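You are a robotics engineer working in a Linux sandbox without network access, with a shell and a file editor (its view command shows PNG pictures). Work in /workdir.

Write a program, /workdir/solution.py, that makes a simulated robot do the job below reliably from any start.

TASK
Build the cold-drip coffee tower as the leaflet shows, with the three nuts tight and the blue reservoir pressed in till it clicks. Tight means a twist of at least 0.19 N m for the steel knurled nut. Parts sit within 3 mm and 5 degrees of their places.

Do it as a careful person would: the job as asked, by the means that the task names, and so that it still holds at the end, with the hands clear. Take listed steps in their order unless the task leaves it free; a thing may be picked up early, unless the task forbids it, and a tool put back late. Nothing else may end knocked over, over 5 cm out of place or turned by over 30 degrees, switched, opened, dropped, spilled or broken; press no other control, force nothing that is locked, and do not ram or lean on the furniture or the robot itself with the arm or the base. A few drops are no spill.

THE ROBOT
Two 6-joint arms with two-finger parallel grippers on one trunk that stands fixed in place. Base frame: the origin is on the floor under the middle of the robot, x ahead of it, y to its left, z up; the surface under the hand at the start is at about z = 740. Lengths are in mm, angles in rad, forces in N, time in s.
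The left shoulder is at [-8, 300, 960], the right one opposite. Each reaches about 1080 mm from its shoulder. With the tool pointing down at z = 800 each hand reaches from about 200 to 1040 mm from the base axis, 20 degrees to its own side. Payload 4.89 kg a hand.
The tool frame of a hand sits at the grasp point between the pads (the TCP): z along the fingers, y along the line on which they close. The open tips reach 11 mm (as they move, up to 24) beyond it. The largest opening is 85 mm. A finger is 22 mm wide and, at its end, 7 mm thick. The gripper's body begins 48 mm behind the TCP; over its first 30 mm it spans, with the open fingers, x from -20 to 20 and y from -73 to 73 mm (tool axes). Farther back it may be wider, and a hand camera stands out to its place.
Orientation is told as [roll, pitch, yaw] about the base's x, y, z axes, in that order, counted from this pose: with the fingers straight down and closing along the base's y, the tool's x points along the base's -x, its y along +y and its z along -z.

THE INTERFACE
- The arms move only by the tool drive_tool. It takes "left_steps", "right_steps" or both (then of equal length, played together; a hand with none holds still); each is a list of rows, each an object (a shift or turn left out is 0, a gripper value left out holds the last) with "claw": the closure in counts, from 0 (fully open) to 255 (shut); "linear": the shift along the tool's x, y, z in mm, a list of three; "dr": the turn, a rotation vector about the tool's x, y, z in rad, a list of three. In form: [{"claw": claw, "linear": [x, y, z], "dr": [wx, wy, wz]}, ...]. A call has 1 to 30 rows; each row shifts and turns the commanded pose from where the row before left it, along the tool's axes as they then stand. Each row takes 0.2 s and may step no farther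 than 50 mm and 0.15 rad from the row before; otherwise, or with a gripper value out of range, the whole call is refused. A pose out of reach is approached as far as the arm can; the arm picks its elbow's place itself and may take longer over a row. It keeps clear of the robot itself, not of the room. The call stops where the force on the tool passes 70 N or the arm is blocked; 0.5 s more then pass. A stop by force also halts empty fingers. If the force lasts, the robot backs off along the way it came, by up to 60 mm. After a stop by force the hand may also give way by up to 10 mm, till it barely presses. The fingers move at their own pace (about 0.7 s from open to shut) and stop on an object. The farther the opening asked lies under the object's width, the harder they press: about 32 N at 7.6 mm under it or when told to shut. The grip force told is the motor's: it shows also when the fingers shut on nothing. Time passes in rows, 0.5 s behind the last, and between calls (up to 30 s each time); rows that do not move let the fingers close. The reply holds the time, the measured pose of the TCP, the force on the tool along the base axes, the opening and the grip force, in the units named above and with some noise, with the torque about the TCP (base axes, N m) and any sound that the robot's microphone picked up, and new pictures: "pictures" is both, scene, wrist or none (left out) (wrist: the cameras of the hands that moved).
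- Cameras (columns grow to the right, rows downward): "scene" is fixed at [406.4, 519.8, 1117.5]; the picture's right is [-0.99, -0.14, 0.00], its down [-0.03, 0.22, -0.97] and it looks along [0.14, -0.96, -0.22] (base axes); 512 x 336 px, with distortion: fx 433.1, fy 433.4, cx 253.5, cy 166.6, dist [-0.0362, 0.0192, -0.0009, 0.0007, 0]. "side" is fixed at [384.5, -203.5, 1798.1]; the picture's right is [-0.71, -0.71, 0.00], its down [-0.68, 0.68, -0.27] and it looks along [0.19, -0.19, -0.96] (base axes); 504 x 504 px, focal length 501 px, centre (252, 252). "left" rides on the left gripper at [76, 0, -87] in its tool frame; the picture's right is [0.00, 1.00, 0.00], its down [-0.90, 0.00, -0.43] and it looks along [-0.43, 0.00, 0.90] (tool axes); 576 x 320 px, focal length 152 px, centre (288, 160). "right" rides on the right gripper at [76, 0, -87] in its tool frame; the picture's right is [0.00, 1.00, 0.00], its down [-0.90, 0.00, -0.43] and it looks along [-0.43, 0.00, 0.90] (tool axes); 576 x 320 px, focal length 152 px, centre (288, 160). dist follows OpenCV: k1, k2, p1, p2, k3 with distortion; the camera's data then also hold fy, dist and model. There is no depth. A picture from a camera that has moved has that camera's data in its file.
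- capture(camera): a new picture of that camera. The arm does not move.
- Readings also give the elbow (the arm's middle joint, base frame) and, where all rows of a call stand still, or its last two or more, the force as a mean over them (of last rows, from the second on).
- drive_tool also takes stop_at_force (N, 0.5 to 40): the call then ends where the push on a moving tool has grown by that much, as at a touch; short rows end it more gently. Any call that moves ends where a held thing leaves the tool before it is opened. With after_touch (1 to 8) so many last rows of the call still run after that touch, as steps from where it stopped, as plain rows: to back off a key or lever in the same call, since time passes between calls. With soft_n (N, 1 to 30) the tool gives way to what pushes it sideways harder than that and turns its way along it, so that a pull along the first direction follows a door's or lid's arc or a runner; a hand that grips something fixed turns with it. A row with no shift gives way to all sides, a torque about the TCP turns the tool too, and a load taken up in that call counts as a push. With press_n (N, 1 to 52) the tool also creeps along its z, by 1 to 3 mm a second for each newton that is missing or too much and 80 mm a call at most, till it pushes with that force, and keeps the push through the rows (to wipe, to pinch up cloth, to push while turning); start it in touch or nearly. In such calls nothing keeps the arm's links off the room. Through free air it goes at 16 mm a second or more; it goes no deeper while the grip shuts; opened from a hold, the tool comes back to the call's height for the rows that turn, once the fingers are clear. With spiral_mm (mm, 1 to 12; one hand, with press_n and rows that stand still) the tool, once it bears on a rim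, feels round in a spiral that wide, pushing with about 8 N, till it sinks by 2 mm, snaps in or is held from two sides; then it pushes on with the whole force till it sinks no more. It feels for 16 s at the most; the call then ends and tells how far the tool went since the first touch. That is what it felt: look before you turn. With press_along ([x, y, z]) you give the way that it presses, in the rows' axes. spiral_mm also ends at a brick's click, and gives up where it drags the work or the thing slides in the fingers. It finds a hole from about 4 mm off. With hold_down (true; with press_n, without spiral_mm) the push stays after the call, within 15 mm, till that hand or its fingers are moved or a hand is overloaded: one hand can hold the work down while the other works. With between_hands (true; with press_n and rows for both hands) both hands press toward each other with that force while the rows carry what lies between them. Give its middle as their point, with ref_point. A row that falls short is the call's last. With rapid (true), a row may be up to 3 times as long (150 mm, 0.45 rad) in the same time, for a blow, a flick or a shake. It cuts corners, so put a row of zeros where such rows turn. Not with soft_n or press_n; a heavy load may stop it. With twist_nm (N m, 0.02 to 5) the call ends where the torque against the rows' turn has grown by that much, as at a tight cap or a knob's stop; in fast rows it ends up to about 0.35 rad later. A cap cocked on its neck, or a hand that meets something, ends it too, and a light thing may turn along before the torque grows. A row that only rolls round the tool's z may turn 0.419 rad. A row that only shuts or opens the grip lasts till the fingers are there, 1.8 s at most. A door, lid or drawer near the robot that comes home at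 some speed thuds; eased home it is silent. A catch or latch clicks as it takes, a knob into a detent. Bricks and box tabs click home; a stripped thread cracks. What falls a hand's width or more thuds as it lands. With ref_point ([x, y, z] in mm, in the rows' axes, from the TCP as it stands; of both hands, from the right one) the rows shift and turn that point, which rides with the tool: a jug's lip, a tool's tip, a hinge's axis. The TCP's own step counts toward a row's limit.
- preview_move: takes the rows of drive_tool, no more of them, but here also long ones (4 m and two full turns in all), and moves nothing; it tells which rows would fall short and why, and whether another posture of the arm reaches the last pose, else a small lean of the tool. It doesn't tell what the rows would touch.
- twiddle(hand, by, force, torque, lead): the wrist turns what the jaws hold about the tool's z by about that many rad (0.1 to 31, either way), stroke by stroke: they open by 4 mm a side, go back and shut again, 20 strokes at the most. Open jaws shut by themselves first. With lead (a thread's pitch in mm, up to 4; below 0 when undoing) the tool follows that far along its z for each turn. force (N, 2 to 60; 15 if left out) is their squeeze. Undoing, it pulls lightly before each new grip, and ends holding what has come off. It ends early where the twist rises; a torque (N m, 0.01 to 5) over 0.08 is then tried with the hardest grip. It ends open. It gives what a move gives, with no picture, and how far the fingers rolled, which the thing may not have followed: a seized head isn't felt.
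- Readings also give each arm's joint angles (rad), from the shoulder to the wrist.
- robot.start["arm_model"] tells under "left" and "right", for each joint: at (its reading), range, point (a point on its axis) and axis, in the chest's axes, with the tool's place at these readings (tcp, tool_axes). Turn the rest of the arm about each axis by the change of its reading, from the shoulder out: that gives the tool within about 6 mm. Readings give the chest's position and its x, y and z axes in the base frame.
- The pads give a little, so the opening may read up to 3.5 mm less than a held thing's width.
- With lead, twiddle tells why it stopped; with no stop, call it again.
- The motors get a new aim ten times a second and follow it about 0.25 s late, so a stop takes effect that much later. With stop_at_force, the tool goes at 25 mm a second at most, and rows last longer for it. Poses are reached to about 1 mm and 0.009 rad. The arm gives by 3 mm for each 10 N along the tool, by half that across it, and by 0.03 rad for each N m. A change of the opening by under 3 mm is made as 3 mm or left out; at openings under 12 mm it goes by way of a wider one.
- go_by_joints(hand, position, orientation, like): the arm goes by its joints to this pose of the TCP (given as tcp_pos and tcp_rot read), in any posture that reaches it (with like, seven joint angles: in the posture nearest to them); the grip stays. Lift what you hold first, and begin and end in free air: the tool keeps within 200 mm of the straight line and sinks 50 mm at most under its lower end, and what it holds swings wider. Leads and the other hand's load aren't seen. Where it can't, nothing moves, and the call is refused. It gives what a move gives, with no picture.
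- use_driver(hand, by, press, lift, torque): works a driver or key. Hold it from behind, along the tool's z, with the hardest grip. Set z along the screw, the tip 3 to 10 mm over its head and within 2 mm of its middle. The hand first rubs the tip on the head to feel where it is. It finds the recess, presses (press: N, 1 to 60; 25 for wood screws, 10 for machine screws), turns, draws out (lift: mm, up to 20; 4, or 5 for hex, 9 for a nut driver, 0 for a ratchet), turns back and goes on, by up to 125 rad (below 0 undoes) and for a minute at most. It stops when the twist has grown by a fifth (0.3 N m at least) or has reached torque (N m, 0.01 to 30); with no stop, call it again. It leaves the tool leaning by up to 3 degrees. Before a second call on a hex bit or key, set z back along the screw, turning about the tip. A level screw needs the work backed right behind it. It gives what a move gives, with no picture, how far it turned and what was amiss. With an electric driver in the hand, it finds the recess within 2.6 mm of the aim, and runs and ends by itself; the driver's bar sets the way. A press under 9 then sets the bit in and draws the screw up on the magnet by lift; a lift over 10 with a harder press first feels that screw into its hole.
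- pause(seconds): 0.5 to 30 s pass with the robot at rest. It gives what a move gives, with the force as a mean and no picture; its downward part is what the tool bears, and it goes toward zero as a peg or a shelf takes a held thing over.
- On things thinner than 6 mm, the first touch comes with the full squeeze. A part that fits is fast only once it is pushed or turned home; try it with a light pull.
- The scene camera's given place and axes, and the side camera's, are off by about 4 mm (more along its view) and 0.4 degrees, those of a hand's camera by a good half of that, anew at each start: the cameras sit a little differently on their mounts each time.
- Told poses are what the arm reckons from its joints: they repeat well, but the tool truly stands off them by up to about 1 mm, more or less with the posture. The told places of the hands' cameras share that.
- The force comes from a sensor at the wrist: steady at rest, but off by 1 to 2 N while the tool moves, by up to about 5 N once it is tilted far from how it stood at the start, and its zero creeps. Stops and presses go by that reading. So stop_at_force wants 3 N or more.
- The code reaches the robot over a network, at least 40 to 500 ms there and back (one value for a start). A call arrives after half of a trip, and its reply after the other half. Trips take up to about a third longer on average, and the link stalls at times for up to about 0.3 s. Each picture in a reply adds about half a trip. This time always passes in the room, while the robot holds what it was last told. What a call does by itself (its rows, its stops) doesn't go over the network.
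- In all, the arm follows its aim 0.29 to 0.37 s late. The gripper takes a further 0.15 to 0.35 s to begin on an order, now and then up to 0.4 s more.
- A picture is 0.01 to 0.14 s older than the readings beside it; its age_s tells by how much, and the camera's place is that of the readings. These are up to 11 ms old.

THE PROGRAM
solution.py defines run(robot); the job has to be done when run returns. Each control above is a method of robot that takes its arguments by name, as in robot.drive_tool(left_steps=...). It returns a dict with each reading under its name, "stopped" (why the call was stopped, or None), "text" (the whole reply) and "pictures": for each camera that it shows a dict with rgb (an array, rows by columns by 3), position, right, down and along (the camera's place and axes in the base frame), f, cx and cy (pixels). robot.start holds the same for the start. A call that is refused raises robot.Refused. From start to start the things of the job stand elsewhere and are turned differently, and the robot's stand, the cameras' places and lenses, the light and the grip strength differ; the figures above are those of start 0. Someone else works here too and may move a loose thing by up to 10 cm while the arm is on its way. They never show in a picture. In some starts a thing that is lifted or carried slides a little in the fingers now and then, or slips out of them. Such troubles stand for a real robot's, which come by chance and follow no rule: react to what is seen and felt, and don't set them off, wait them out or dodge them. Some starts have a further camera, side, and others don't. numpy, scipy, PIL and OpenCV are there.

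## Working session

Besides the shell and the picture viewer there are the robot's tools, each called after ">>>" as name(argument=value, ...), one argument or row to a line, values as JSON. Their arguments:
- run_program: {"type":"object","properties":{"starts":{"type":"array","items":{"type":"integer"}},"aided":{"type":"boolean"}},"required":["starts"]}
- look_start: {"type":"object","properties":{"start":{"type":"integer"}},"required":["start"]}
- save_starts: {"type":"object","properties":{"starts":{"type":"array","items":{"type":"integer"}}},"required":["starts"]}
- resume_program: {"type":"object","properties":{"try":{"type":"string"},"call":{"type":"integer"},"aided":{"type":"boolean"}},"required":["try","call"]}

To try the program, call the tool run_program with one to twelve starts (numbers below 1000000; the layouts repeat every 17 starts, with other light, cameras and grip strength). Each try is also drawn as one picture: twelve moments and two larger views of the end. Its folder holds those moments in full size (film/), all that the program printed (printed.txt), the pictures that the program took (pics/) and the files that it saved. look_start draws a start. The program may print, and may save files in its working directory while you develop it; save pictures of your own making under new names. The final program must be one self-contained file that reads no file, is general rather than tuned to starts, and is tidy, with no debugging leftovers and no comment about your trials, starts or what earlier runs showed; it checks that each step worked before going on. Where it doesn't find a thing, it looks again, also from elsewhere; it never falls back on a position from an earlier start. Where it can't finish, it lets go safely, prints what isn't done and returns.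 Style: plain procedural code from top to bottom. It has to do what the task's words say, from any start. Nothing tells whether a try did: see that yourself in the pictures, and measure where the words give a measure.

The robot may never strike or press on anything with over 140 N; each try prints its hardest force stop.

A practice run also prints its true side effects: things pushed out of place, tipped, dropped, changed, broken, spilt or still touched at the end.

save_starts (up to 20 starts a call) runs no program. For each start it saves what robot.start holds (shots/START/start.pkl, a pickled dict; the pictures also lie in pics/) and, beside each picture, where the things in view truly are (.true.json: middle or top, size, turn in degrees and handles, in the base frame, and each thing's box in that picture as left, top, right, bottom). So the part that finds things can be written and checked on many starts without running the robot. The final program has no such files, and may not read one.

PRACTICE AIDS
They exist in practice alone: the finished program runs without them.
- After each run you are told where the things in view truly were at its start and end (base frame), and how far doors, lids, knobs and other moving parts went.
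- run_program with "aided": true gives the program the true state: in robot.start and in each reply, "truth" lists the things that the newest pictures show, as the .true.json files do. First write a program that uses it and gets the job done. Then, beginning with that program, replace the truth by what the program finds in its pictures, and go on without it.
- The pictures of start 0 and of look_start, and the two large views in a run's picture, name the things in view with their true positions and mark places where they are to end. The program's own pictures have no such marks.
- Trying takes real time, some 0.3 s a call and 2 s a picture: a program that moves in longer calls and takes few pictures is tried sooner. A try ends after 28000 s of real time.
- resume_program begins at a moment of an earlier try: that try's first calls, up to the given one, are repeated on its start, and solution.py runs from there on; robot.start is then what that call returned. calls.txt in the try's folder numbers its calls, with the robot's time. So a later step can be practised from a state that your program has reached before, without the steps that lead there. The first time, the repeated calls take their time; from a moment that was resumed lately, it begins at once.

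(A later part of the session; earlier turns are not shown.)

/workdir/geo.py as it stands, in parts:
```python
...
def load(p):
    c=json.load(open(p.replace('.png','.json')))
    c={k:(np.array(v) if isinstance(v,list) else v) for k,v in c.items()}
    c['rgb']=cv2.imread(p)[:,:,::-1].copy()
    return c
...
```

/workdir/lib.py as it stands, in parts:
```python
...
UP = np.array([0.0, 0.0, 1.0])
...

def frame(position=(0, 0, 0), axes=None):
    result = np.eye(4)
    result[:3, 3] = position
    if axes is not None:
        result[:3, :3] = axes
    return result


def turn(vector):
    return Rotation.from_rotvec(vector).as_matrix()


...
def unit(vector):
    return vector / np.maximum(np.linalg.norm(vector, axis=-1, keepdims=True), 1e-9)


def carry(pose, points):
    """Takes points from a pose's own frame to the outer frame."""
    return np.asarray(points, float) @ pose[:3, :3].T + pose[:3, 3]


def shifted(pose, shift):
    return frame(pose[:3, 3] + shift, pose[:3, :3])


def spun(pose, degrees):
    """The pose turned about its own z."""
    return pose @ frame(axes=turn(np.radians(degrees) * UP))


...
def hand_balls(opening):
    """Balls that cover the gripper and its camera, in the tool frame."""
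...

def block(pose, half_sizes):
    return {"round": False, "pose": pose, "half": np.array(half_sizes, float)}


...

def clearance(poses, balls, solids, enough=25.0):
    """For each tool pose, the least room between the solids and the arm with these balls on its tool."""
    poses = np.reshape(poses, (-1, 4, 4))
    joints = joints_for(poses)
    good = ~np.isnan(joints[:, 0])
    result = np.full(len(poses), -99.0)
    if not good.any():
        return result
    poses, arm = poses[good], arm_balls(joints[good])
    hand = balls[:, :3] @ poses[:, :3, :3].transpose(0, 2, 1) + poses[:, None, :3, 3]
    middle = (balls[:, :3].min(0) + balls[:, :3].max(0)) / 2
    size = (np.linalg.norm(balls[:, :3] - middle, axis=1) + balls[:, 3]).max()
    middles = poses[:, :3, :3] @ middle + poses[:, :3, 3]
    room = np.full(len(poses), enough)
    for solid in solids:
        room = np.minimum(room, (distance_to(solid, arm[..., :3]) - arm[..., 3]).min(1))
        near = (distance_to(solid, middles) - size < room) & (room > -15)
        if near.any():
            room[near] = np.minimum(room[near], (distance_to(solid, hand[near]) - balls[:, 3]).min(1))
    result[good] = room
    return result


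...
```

View /workdir/v/a.png

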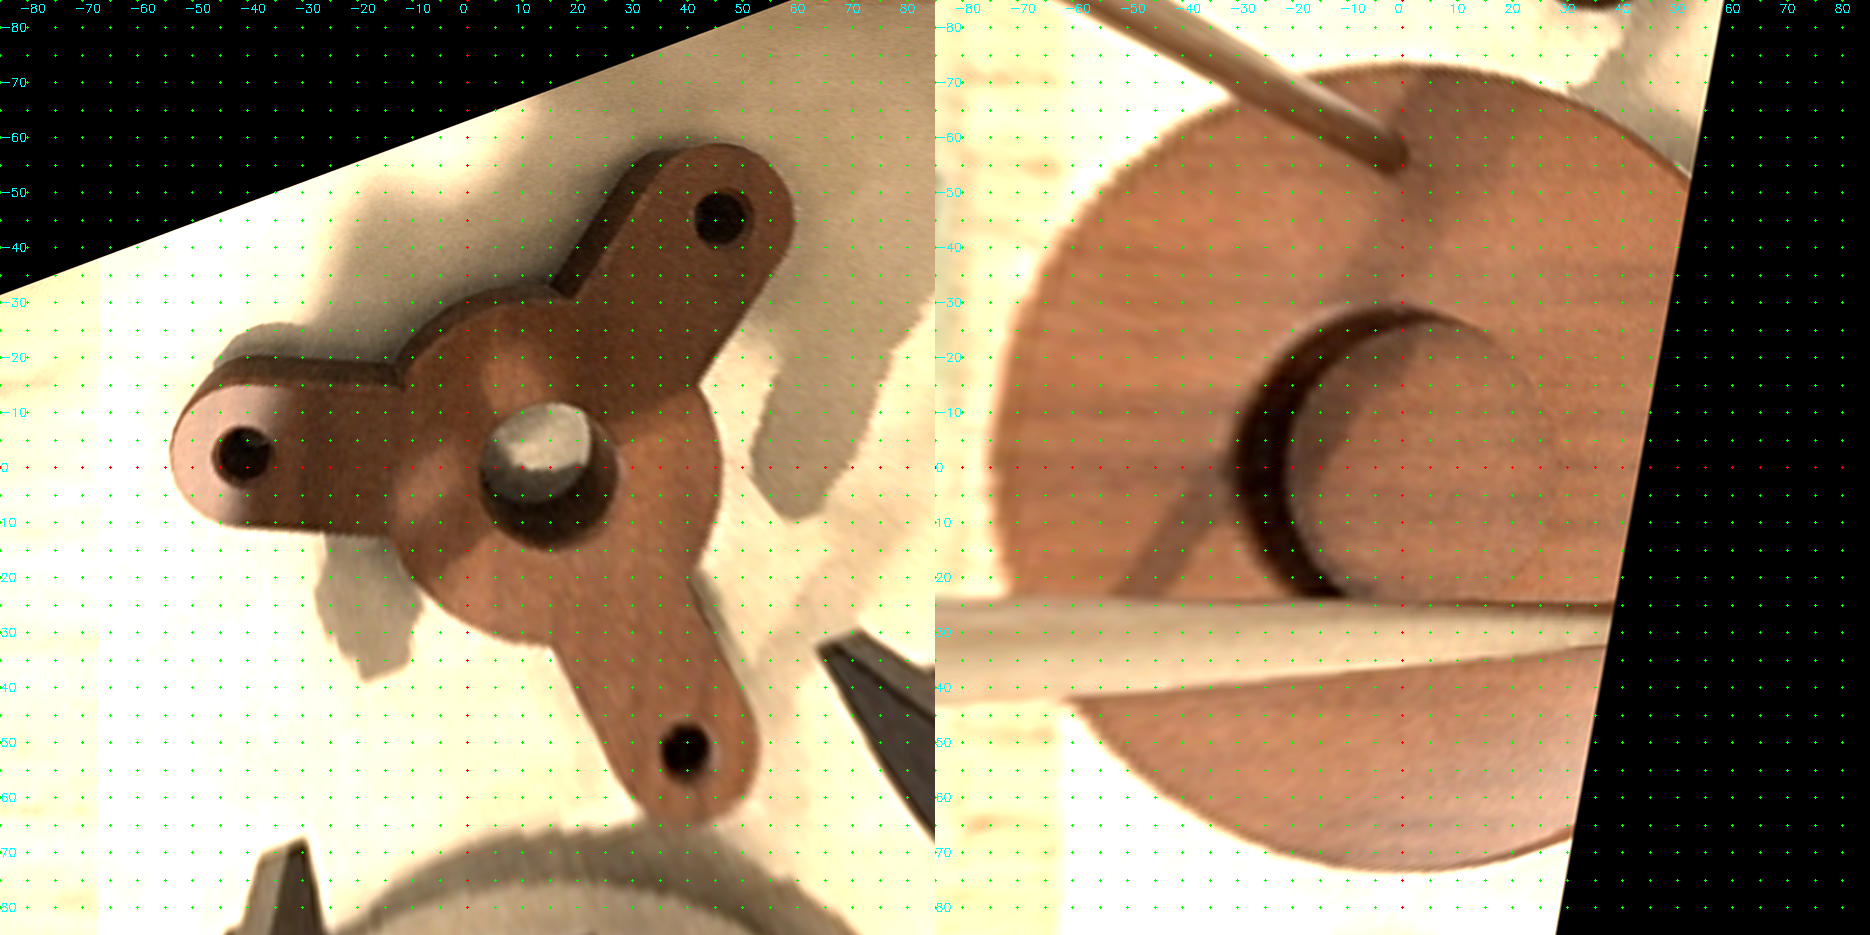

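View /workdir/v/b.png

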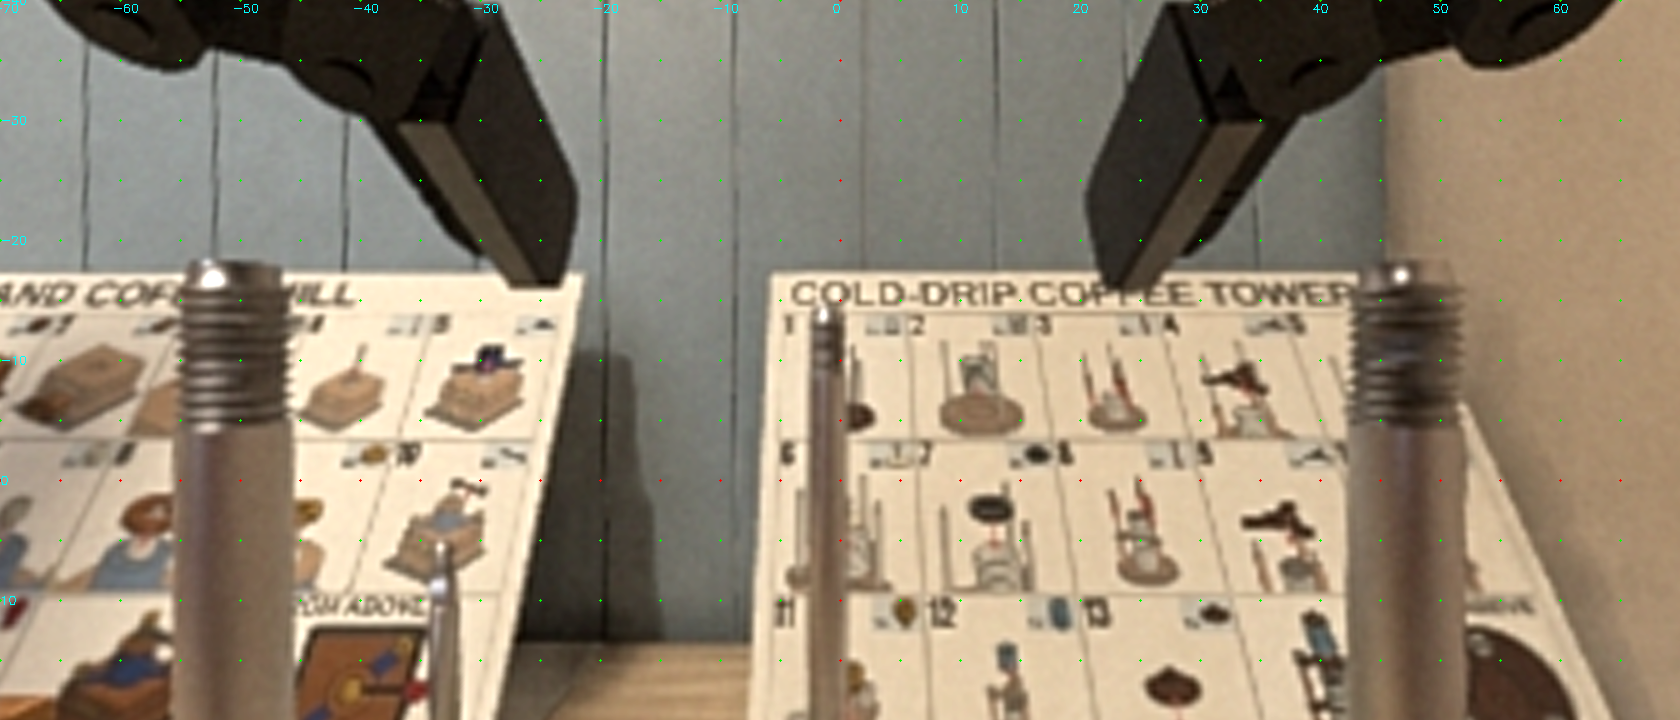

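```bash
cd /workdir
cat > src/05_parts.py <<'EOF'
# ---------------------------------------------------------------- the kit

# Turned parts, the right way up: their steps (radius, from, to) and the mouths of their bores (radius, height).
STEPS = {
    "carafe": [(28, 0, 72)],
    "sleeve": [(8, 0, 84)],
    "cylinder": [(12, 0, 12), (25, 12, 62)],
    "filter": [(20.5, 0, 5), (2.7, 5, 25), (6, 25, 35)],
    "spreader": [(21, 0, 5), (26, 5, 18)],
    "nut": [(8, 0, 8), (12.4, 8, 19)],
    "dripper": [(3, 0, 12), (12, 12, 22), (17, 22, 42)],
    "reservoir": [(8.5, 0, 14), (26, 14, 78)],
    "cover": [(22, 0, 5), (29, 5, 12), (8, 12, 28)]}
MOUTHS = {"carafe": [(25, 72)], "sleeve": [(5.2, 0), (5.2, 84)], "cylinder": [(22, 62)], "spreader": [(21.5, 18)],
          "nut": [(4.3, 0), (4.3, 19)], "dripper": [(9.2, 42)], "reservoir": [(23, 78)]}
ROD_CIRCLE, ROD_TOP, BASE_TOP = 56.0, 228.0, 22.0
ARMS = [spun(frame(), angle) @ frame([ROD_CIRCLE, 0, 0]) for angle in (0, 120, 240)]
BAR_HOLES = [frame([x, 0, 0]) for x in (-85, 0, 85)]
RACK_PEGS = [frame([x, y, 0]) for x in (-47, 0, 47) for y in (-27.5, 27.5)]


def block(pose, half_sizes):
    return {"round": False, "pose": pose, "half": np.array(half_sizes, float)}


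def drum(pose, radius, low, high):
    return {"round": True, "pose": pose @ frame([0, 0, (low + high) / 2]),
            "half": np.array([radius, radius, (high - low) / 2])}


SOLIDS = {kind: [drum(frame(), *step) for step in steps] for kind, steps in STEPS.items()}
SOLIDS["plate"] = [drum(frame(), 31, 0, 12)] + [drum(arm, 13.3, 0, 12) for arm in ARMS] \
    + [block(arm @ frame([-16, 0, 6]), (16, 13.3, 6)) for arm in ARMS]
SOLIDS["tower"] = [drum(frame(), 74, 0, BASE_TOP)] + [drum(arm, 4, BASE_TOP, ROD_TOP) for arm in ARMS]
SOLIDS["bar"] = [block(frame([0, 0, 13]), (115, 22, 13))]
SOLIDS["rack"] = [block(frame([0, 0, 6]), (68, 45, 6))]
HOLES = {kind: [(frame([0, 0, height]), radius) for radius, height in MOUTHS.get(kind, [])] for kind in SOLIDS}
HOLES["plate"] = [(shifted(place, height * UP), radius) for height in (0, 12)
                  for place, radius in [(frame(), 12.7)] + [(arm, 4.9) for arm in ARMS]]
HOLES["tower"] = [(frame(BASE_TOP * UP), 29.5)]
HOLES["bar"] = [(shifted(hole, 26 * UP), radius) for hole, radius in zip(BAR_HOLES, (13, 9.5, 13))]


def solids_at(kind, pose):
    return [dict(solid, pose=pose @ solid["pose"]) for solid in SOLIDS[kind]]


def distance_to(solid, points):
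    local = np.abs((points - solid["pose"][:3, 3]) @ solid["pose"][:3, :3])
    if solid["round"]:
        over = np.stack([np.hypot(local[..., 0], local[..., 1]), local[..., 2]], -1) - solid["half"][1:]
    else:
        over = local - solid["half"]
    return np.linalg.norm(np.maximum(over, 0), axis=-1) + np.minimum(over.max(-1), 0)


def first_hit(solid, eye, points, grown=0.0):
    """At which share of the way from the eye to each point the solid begins; infinite where it is missed."""
    axes, half = solid["pose"][:3, :3], solid["half"] + grown
    start, way = (eye - solid["pose"][:3, 3]) @ axes, (points - eye) @ axes + 1e-9
    near, far = (-np.sign(way) * half - start) / way, (np.sign(way) * half - start) / way
    if solid["round"]:
        square = (way[..., :2] ** 2).sum(-1)
        middle = -(way[..., :2] @ start[:2]) / square
        spread = middle ** 2 - (start[:2] @ start[:2] - half[0] ** 2) / square
        spread = np.where(spread > 0, np.sqrt(np.abs(spread)), -1.0)
        near[..., :2], far[..., :2] = (middle - spread)[..., None], (middle + spread)[..., None]
    near, far = near.max(-1), far.min(-1)
    return np.where((near < far) & (far > 0), near, np.inf)


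def ring(radius, spacing=3.0):
    """Unit vectors round a circle of this radius."""
    angles = np.linspace(0, 2 * np.pi, int(np.clip(2 * np.pi * radius / spacing, 12, 72)), endpoint=False)
    return np.c_[np.cos(angles), np.sin(angles), 0 * angles]


def creases(kind):
    """Points on the sharp edges of a kind of thing, each with the edge's direction and the way out of the thing."""
    rows = []
    for solid in SOLIDS[kind]:
        length, width, height = solid["half"]
        if solid["round"]:
            out = ring(length)
            rim = out * length
        else:
            sides = [([x, sign * width, 0], [0, sign, 0]) for sign in (-1, 1) for x in np.arange(2 - length, length, 4)] \
                + [([sign * length, y, 0], [sign, 0, 0]) for sign in (-1, 1) for y in np.arange(2 - width, width, 4)]
            rim, out = np.array(sides, float).transpose(1, 0, 2)
        for sign in (-1, 1):
            beside = carry(solid["pose"], rim + 0.5 * out + sign * (height - 0.5) * UP)
            bare = np.min([distance_to(other, beside) for other in SOLIDS[kind]], 0) > 0.1
            ways = out @ solid["pose"][:3, :3].T
            rows.append(np.stack([carry(solid["pose"], rim + sign * height * UP), np.cross(UP, ways), ways], 1)[bare])
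    for place, radius in HOLES[kind]:
        out = ring(radius, 2.0)
        rows.append(np.stack([place[:3, 3] + radius * out, np.cross(UP, out), -out], 1))
    return np.concatenate(rows)


CREASES = {kind: creases(kind) for kind in SOLIDS}


def outline(kind, pose, eye):
    """The edge points of a thing that face the eye, with their directions and ways out."""
    rows, local_eye = [CREASES[kind]], carry(np.linalg.inv(pose), eye)
    for solid in SOLIDS[kind]:
        radius, _, height = solid["half"]
        toward = (local_eye - solid["pose"][:3, 3]) * [1, 1, 0]
        share = radius / max(np.linalg.norm(toward), 1e-6)
        if solid["round"] and share < 0.9 and kind != "plate":
            levels = np.linspace(1.5 - height, height - 1.5, int(min(2 * height / 3 + 1, 36)))[:, None]
            for sign in (-1, 1):
                out = share * unit(toward) + sign * np.sqrt(1 - share ** 2) * np.cross(UP, unit(toward))
                points = solid["pose"][:3, 3] + radius * out + levels * UP
                rows.append(np.stack([points, 0 * points + UP, 0 * points + out], 1))
    rows = np.concatenate(rows)
    seen = np.min([first_hit(solid, local_eye, rows[:, 0], -0.25) for solid in SOLIDS[kind]], 0) >= 1
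    rows = rows[seen] @ pose[:3, :3].T
    return rows[:, 0] + pose[:3, 3], rows[:, 1], rows[:, 2]


EOF
python3 - <<'EOF'
s=open('/workdir/src/10_arm.py').read()
a=s.index('def block(');b=s.index('def clearance(')
s=s[:a]+s[b:]
open('/workdir/src/10_arm.py','w').write(s)
EOF
cat > src/30_see.py <<'EOF'
# ---------------------------------------------------------------- pictures

CAMERA = frame([75.75, 0, -87.1], np.array([[0, -0.9029, -0.4298], [1, 0, 0], [0, -0.4298, 0.9029]]))
# Edges of one open finger in the tool frame; they show how the camera really sits on its mount.
FINGER_EDGES = np.array([
    [-10.98, 42.63, 5.12, -10.99, 42.6, -23.32], [7.56, 42.63, 10.5, -2.41, 42.55, 10.51],
    [9.55, 14.59, -48.52, 9.45, 9.29, -48.47], [13.56, 30.9, -47.43, 13.54, 21.9, -57.98],
    [17.61, 30.31, -66.42, 16.98, 39.16, -56.14], [-11.13, 61.29, -42.07, -13.68, 61.04, -56.12],
    [11.62, 70.99, -64.24, 11.81, 73.43, -43.65], [7.02, 66.78, -33.76, 6.81, 62.68, -32.06],
    [7.02, 55.71, -21.23, 6.78, 55.9, -12.2]]).reshape(-1, 2, 3)


def project(view, points):
    """Columns and rows of points in a view; points behind the camera land far outside."""
    local = (points - view["pose"][:3, 3]) @ view["pose"][:3, :3]
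    return np.where(local[..., 2:] > 5, view["f"] * local[..., :2] / np.maximum(local[..., 2:], 5), 1e4) + view["middle"]


def sample(image, pixels, how=cv2.INTER_LINEAR):
    """The image at these (column, row) places; zero outside."""
    flat = pixels.reshape(-1, 2).astype(np.float32)
    padded = np.resize(flat, ((len(flat) // 256 + 1) * 256, 2)).reshape(-1, 256, 2)
    values = cv2.remap(image, padded, None, how).reshape((-1,) + image.shape[2:])
    return values[:len(flat)].reshape(pixels.shape[:-1] + image.shape[2:])


def lens_of(picture):
    return {"f": picture["f"], "middle": np.array([picture["cx"], picture["cy"]]) - 0.5}


def find_mount(pictures):
    """The camera's true pose on the tool, from where the open fingers show in its pictures."""
    grey = gaussian_filter(np.mean([picture["rgb"].mean(2) for picture in pictures], 0), 0.7)
    ends = np.concatenate([FINGER_EDGES, (FINGER_EDGES * [1, -1, 1])[:, ::-1]])
    points = ends[:, :1] + np.linspace(0, 1, 7)[:, None] * (ends[:, 1:] - ends[:, :1])

    def mount(error):
        return frame(CAMERA[:3, 3] + error[:3], CAMERA[:3, :3] @ turn(error[3:6] / 1000))

    def expected(error):
        pixels = project(dict(lens_of(pictures[0]), pose=mount(error)), points)
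        return pixels, unit(pixels[:, -1:] - pixels[:, :1])[..., ::-1] * [-1, 1]

    def misfit(error, found):
        pixels, normals = expected(error)
        return np.r_[(((found - pixels) * normals).sum(-1) - error[6]).ravel() / 0.25, error / [2, 2, 2, 3, 3, 3, 0.3]]

    error = np.zeros(7)
    for reach in (12, 4, 2):
        pixels, normals = expected(error)
        offsets = np.arange(-reach, reach + 0.01, 0.1)
        across = pixels[:, :, None] + normals[:, :, None] * offsets[:, None]
        rise = np.gradient(map_coordinates(grey, [across[..., 1], across[..., 0]], mode="nearest"), axis=-1)
        found = pixels + normals * offsets[rise.argmax(-1)][..., None]
        error = least_squares(misfit, error, loss="soft_l1", args=(found,)).x
    return mount(error)


def make_view(picture, mount, opening):
    """A picture with the camera's true pose and a mask of what the gripper leaves open."""
    told = frame(picture["position"], np.stack([picture["right"], picture["down"], picture["along"]], 1))
    view = dict(lens_of(picture), pose=mount, rgb=cv2.GaussianBlur(picture["rgb"].astype(np.float32), (0, 0), 0.6))
    view["open"] = np.zeros(picture["rgb"].shape[:2], np.uint8)
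    view["open"][3:-3, 3:-3] = 1
    balls = hand_balls(opening)
    depths = (balls[:, :3] - mount[:3, 3]) @ mount[:3, 2]
    for pixel, radius, depth in zip(project(view, balls[:, :3]), balls[:, 3], depths):
        if depth > radius + 12:
            size = view["f"] * (radius + 3) / depth
            cv2.circle(view["open"], tuple(np.round(pixel).astype(int).tolist()), int(size + 1), 0, -1)
    view["pose"] = told @ np.linalg.inv(CAMERA) @ mount
    return view


def in_sight(view, points, screens):
    """Which points the view shows, past the gripper and these solids."""
    shown = sample(view["open"], project(view, points), cv2.INTER_NEAREST) > 0
    if shown.any():
        eye, middle = view["pose"][:3, 3], points[shown].mean(0)
        size = np.linalg.norm(points[shown] - middle, axis=1).max()
        for solid in screens:
            toward = solid["pose"][:3, 3] - eye
            foot = np.clip(toward @ (middle - eye) / np.sum((middle - eye) ** 2), 0, 1) * (middle - eye)
            if np.linalg.norm(toward - foot) < size + np.linalg.norm(solid["half"]):
                shown &= first_hit(solid, eye, points, -0.3) >= 1
    return shown


def edges_across(view, pixels, normals, reach):
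    """Offsets (in pixels) and strengths of the edges met along the normals; a change of hue outweighs a shadow."""
    offsets = np.arange(-reach - 1, reach + 1.01, 0.5)
    colours = sample(view["rgb"], pixels[:, None] + offsets[:, None] * normals[:, None], cv2.INTER_CUBIC)
    change, level = colours[:, 2:] - colours[:, :-2], colours[:, 1:-1] + 4
    brighter = (change * unit(level)).sum(-1)
    size = np.sqrt(np.maximum(16 * (change ** 2).sum(-1) - 15 * brighter ** 2, 0))
    before, peak, after = size[:, :-2], size[:, 1:-1], size[:, 2:]
    found = (peak > before) & (peak >= after)
    nudge = np.where(found, 0.25 * (before - after) / np.minimum(before + after - 2 * peak, -1e-6), 0)
    contrast = peak / (np.linalg.norm(level[:, 1:-1], axis=-1) + 40)
    return offsets[2:-2] + nudge, found * contrast ** 2 / (contrast ** 2 + 0.07 ** 2)


def edge_evidence(views, kind, pose, screens, reach):
    """For the thing's edge points in all views: the edges found near them and how a shift or turn would move them."""
    rows = []
    for view in views:
        eye = view["pose"][:3, 3]
        points, directions, _ = outline(kind, pose, eye)
        shown = in_sight(view, points, screens)
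        if shown.sum() >= 8:
            points, directions = points[shown], directions[shown]
            pixels = project(view, points)
            normals = unit(project(view, points + 0.1 * directions) - pixels)[:, ::-1] * [-1, 1]
            pull = np.stack([((project(view, points + 0.1 * axis) - pixels) * normals).sum(1) / 0.1 for axis in np.eye(3)], 1)
            rows.append(edges_across(view, pixels, normals, reach) + (np.c_[pull, np.cross(points - pose[:3, 3], pull)],))
    return [np.concatenate(column) for column in zip(*rows)]


def fit(views, kind, pose, freedom, screens=(), reaches=(5, 3, 2)):
    """Moves a thing till its edges lie on those in the pictures, and tells how well they do, from 0 to 1.

    Each row of freedom is a shift and a turn by which the thing may well be off."""
    score, total = 0.0, np.zeros(len(freedom))
    for reach in reaches:
        evidence = edge_evidence(views, kind, pose, screens, reach)
        if not evidence:
            return pose, 0.0
        offsets, strengths, pulls = evidence
        pulls, step = pulls @ freedom.T, np.zeros(len(freedom))
        for width in np.geomspace(reach / 2, max(reach / 5, 0.5), 6):
            weights = strengths * np.exp(-0.5 * ((offsets - (pulls @ step)[:, None]) / width) ** 2)
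            weights /= weights.sum(1, keepdims=True) + 0.3
            trust = 0.25 / width ** 2
            step = np.linalg.solve(trust * pulls.T * weights.sum(1) @ pulls + np.eye(len(step)),
                                   trust * pulls.T @ (weights * offsets).sum(1) - total)
        total += step
        motion = step @ freedom
        pose = frame(pose[:3, 3] + motion[:3], turn(motion[3:]) @ pose[:3, :3])
        score = (strengths * np.exp(-0.5 * ((offsets - (pulls @ step)[:, None]) / 0.6) ** 2)).max(1).mean()
    return pose, score


SLIDING = np.diag([5.0, 5, 0, 0, 0, 0.1])[[0, 1, 5]]
TUMBLING = np.diag([5.0, 5, 5, 0.15, 0.15, 0.15])


EOF
./mk; cat > viz.py <<'EOF'
import numpy as np,cv2,pickle,sys
sys.path.insert(0,'/workdir')
import lib as L
np.set_printoptions(precision=2,suppress=True,linewidth=200)
def tile(view,things,centre,size=330,span=None,gain=1.4,text=''):
    p=L.project(view,np.array(centre,float));d=np.linalg.norm(centre-view['pose'][:3,3])
    half=(span or 50)*view['f']/max((centre-view['pose'][:3,3])@view['pose'][:3,2],20);k=size/2/half
    A=np.array([[k,0,size/2-k*p[0]],[0,k,size/2-k*p[1]]])
    im=cv2.convertScaleAbs(cv2.warpAffine(view['rgb'][:,:,::-1].copy(),A,(size,size),flags=cv2.INTER_CUBIC),alpha=gain)
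    for kind,pose in things:
        P=L.outline(kind,pose,view['pose'][:3,3])[0];P=P[L.in_sight(view,P,[])]
        for q in L.project(view,P)@A[:,:2].T+A[:,2]:
            if abs(q).max()<5000: cv2.circle(im,(int(q[0]*8),int(q[1]*8)),9,(0,255,0),-1,cv2.LINE_AA,3)
    cv2.putText(im,text,(3,14),0,.45,(255,255,0),1)
    return im
def sheet(ims,n,path='/workdir/v/a.png'):
    ims=list(ims)
    while len(ims)%n: ims.append(ims[0]*0)
    cv2.imwrite(path,np.vstack([np.hstack(ims[i:i+n]) for i in range(0,len(ims),n)]))
def survey(s):
    pics,tr=pickle.load(open(f'/workdir/data/survey{s}.pkl','rb'));m=L.find_mount(pics)
    return [L.make_view(p,m,85) for p in pics],m
def whole(view,things,k=2,gain=1.3):
    im=cv2.convertScaleAbs(cv2.resize(view['rgb'][:,:,::-1].copy(),None,fx=k,fy=k,interpolation=cv2.INTER_CUBIC),alpha=gain)
    for kind,pose in things:
        P=L.outline(kind,pose,view['pose'][:3,3])[0];P=P[L.in_sight(view,P,[])]
        for q in (L.project(view,P)+.5)*k-.5: cv2.circle(im,(int(q[0]*8),int(q[1]*8)),6,(0,255,0),-1,cv2.LINE_AA,3)
    return im
EOF
python3 - <<'EOF'
from viz import *
import time
V,m=survey(0)
o=pickle.load(open('runs/009_start0/geo0.pkl','rb'));G=[L.make_view(c,m,85) for n,c,p in o]
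im=cv2.convertScaleAbs(G[6]['rgb'][:,:,::-1]*(0.6+0.8*G[6]['open'][...,None]));cv2.imwrite('v/b.png',cv2.resize(im,None,fx=2,fy=2))
T=[('carafe',(478,-241),0,[0,1,2]),('nut',(445,-380),0,[6,7,8]),('filter',(503,-530),0,[9,10,26]),('cover',(586,-531),0,[3,12,24]),('spreader',(558,-622),0,[13,14,15]),('dripper',(745,-620),0,[16,17,18]),('plate',(798,-289),86,[28,32,33]),('tower',(633,-297),0,[35,21,6])]
ims=[]
for k,xy,yaw,idx in T:
    t=time.time()
    p0=L.spun(L.frame([*xy,740]),yaw);p,sc=L.fit(V,k,p0,L.SLIDING);t=time.time()-t;p2,sc2=L.fit(G,k,p,L.SLIDING);p3,sc3=L.fit(G+V,k,p,L.TUMBLING)
    print(k,p[:2,3],round(sc,2),p2[:2,3],round(sc2,2),p3[:3,3],p3[:3,2],np.degrees(np.arctan2(p3[1,0],p3[0,0])).round(1),round(t,2))
    for i in idx: ims.append(tile(G[i],[(k,p2)],p2[:3,3]+[0,0,18],size=320,span=85 if k in('plate','tower') else 22 if k=='nut' else 60 if k=='carafe' else 36,gain=1.6)[::-1,::-1])
sheet(ims,6)
EOF
```

```text
carafe [ 478.88 -240.94] 0.41 [ 478.63 -240.95] 0.33 [ 478.74 -240.73  740.75] [ 0.   -0.01  1.  ] -0.0 0.03
nut [ 444.72 -380.45] 0.57 [ 444.55 -380.58] 0.4 [ 444.63 -381.04  740.62] [-0.01  0.03  1.  ] 0.1 0.02
filter [ 502.4  -531.04] 0.57 [ 501.45 -530.71] 0.39 [ 502.16 -530.63  741.11] [-0.    0.01  1.  ] -0.1 0.03
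cover [ 586.05 -529.63] 0.62 [ 586.15 -531.02] 0.42 [ 585.91 -530.41  740.18] [ 0.   -0.01  1.  ] -0.3 0.04
spreader [ 557.58 -622.18] 0.48 [ 557.62 -623.23] 0.43 [ 557.69 -622.43  739.89] [ 0.   -0.04  1.  ] -0.3 0.03
dripper [ 744.72 -621.07] 0.51 [ 744.66 -621.21] 0.4 [ 744.86 -621.3   739.62] [-0. -0.  1.] -0.4 0.03
plate [ 797.57 -289.85] 0.7 [ 797.72 -289.28] 0.55 [ 797.72 -289.43  739.89] [0. 0. 1.] 86.2 0.05
tower [ 633.34 -295.69] 0.61 [ 633.03 -295.41] 0.52 [ 633.01 -295.67  739.84] [0. 0. 1.] -0.1 0.07
```

View /workdir/v/a.png

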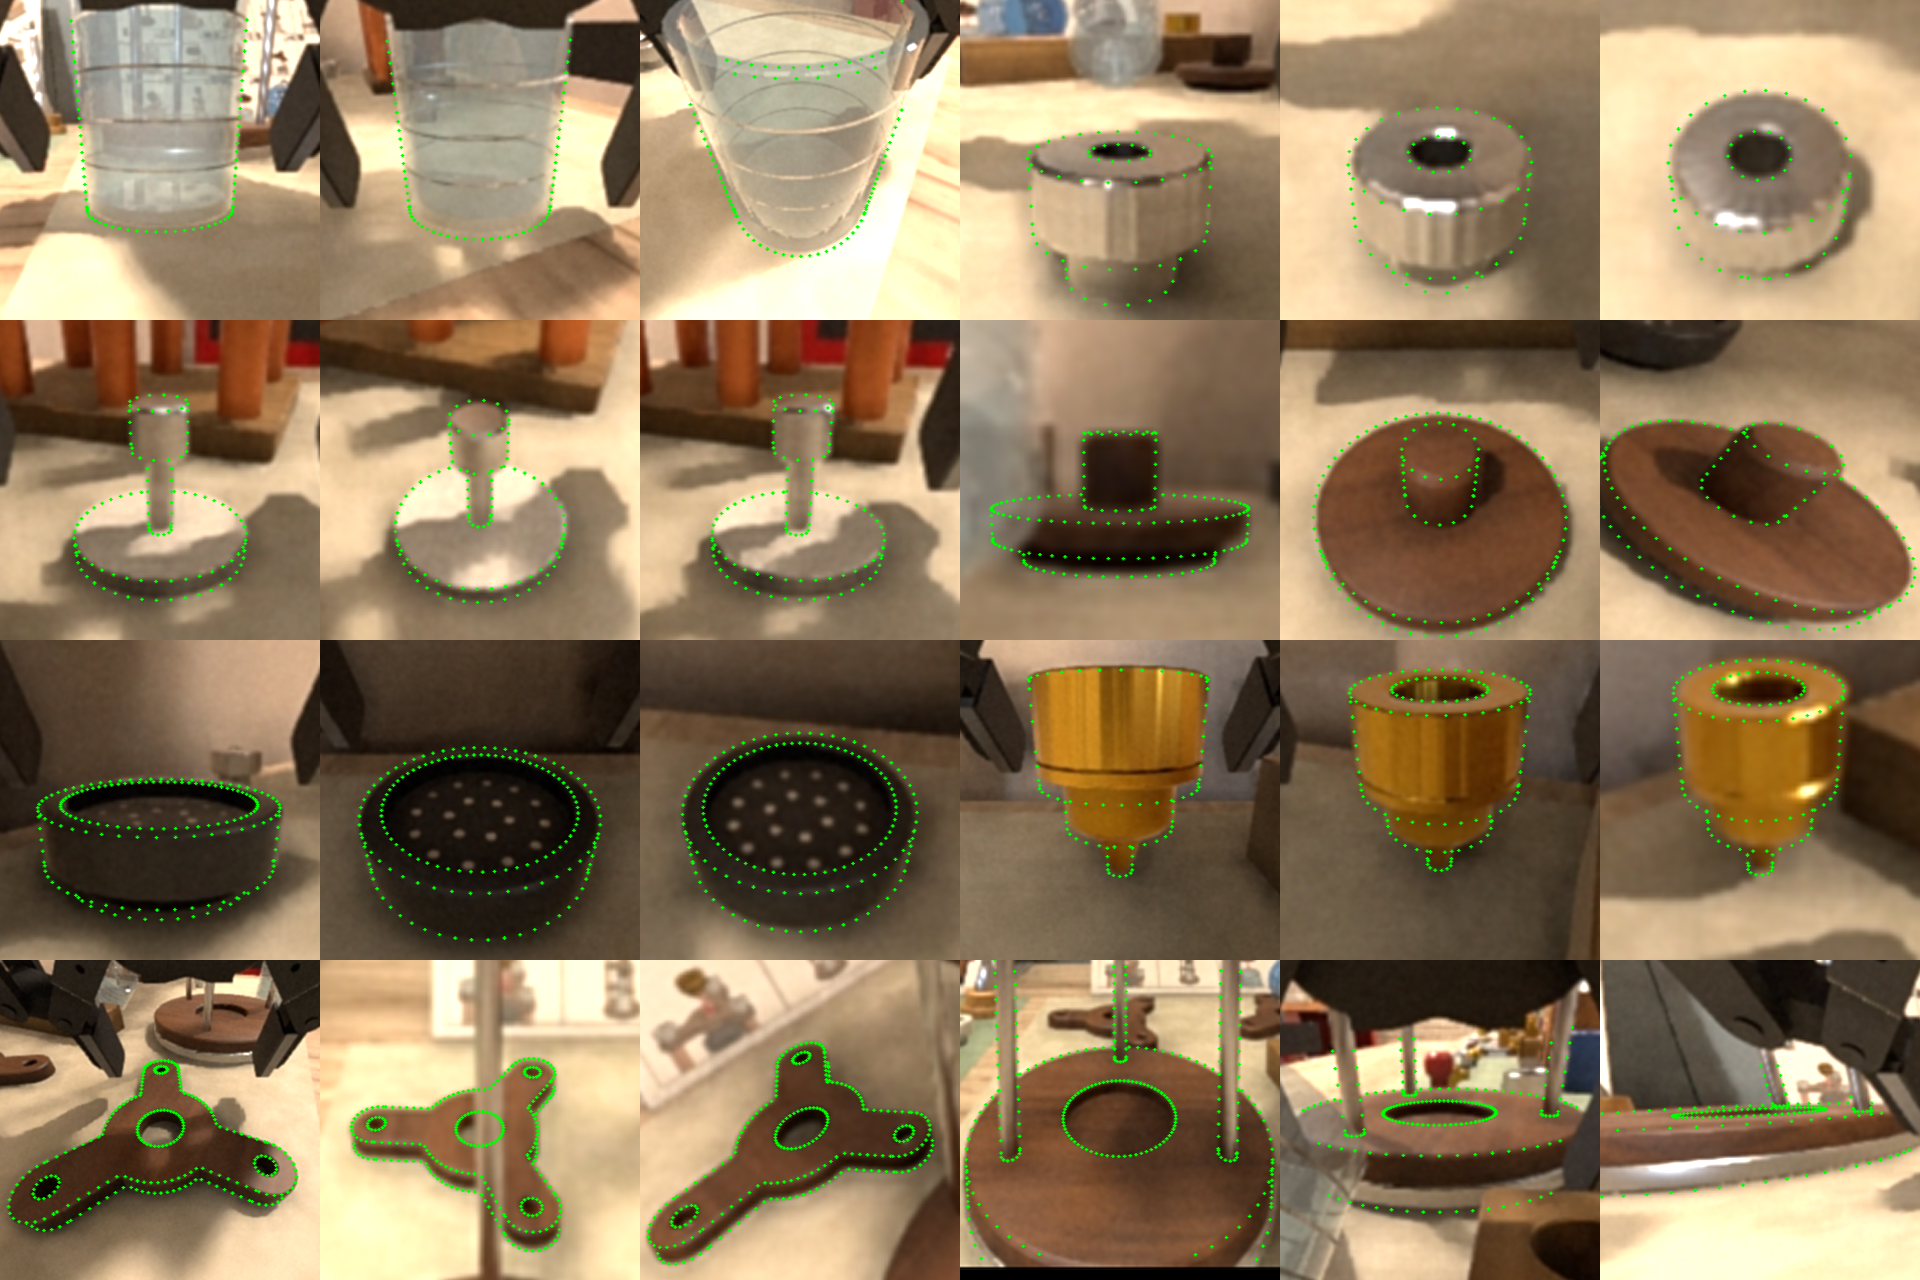

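View /workdir/v/b.png

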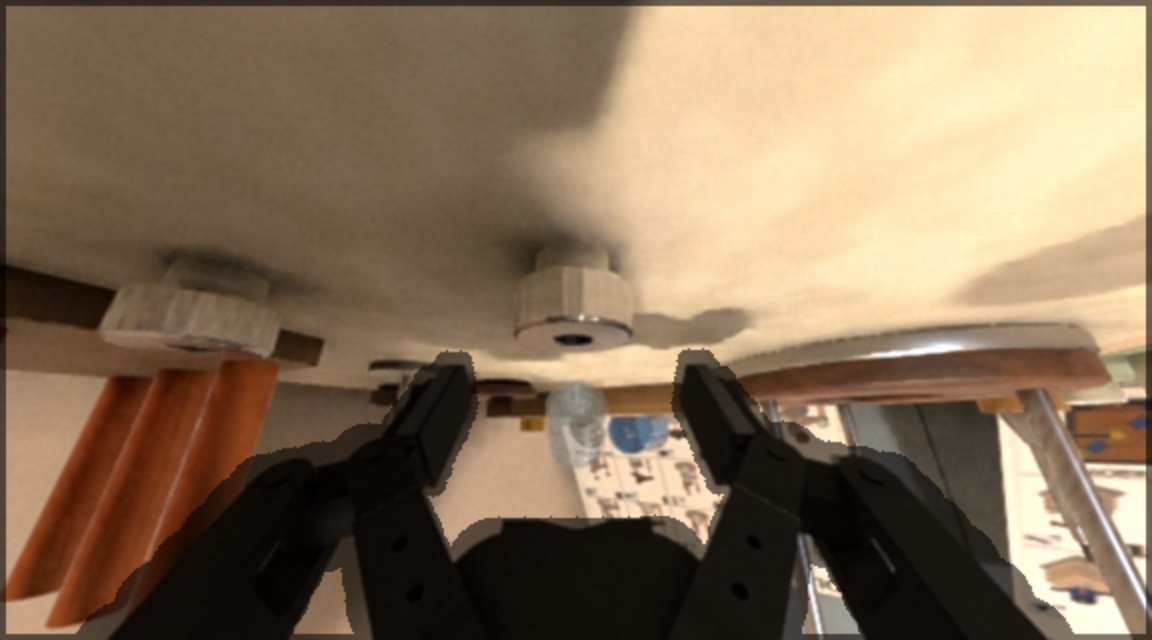

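```bash
cd /workdir && cat > /tmp/a.py <<'EOF'
import sys; sys.path.insert(0,'/workdir')
from viz import *
V,m=survey(0)
o=pickle.load(open('runs/009_start0/geo0.pkl','rb'));G=[L.make_view(c,m,85) for n,c,p in o]
import glob,geo
H=[L.make_view(geo.load(f),m,85) for f in sorted(glob.glob('runs/004_start0/pics/0[2-9]*_right.png'))]
def multi(views,k,c,h,tilts,yaws=range(0,360,30)):
    best=[]
    for t in tilts:
        for y in yaws:
            A=L.turn(np.radians(y)*L.UP)@L.turn([0,np.radians(t),0])
            p,s=L.fit(views,k,L.frame(np.array(c)-h*A[:,2],A),L.TUMBLING,reaches=(8,5,3,2));best.append((s,p))
    s,p=max(best,key=lambda x:x[0]);print(k,s,p[:3,3],p[:3,2]);return p
ims=[]
p=multi([G[i] for i in (5,12,22,34,35,36,33,6)],'cylinder',(614,-453,768),31,[50,70])
for i in (5,12,22,34,35,36): ims.append(tile(G[i],[('cylinder',p)],L.carry(p,[0,0,31]),size=320,span=60)[::-1,::-1])
p=multi(V+H,'reservoir',(806,-467,778),40,[90],[-15,0,15])
for v in (H[6],H[5],G[19],G[35],G[36],G[30]): ims.append(tile(v,[('reservoir',p)],L.carry(p,[0,0,39]),size=320,span=60)[::-1,::-1])
p,s=L.fit(V+H,'bar',L.spun(L.frame([688,-521,740]),90),L.SLIDING,reaches=(8,5,3,2));print(p[:3,3],p[:3,0],s)
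for v in (H[6],H[5],G[19],G[20],G[24],G[30]): ims.append(tile(v,[('bar',p)],L.carry(p,[0,0,20]),size=320,span=125)[::-1,::-1])
p,s=L.fit(V+H,'rack',L.spun(L.frame([397,-557,740]),80),L.SLIDING,reaches=(8,5,3,2));print(p[:3,3],p[:3,0],s)
for v in (H[-1],H[3],G[9],G[26],G[25],V[6]): ims.append(tile(v,[('rack',p)]+[('sleeve',L.shifted(p@q,12*L.UP)) for q in L.RACK_PEGS],L.carry(p,[0,0,20]),size=320,span=95)[::-1,::-1])
sheet(ims,6)
EOF
python3 /tmp/a.py
```

```text
cylinder 0.29882154244637715 [ 605.85 -473.75  749.39] [0.3  0.69 0.66]
reservoir 0.2680320928074953 [ 764.79 -475.74  779.44] [0.97 0.21 0.09]
[ 687.15 -518.3   740.  ] [0. 1. 0.] 0.4845645292870287
[ 395.04 -563.25  740.  ] [0.21 0.98 0.  ] 0.330256378883354
```

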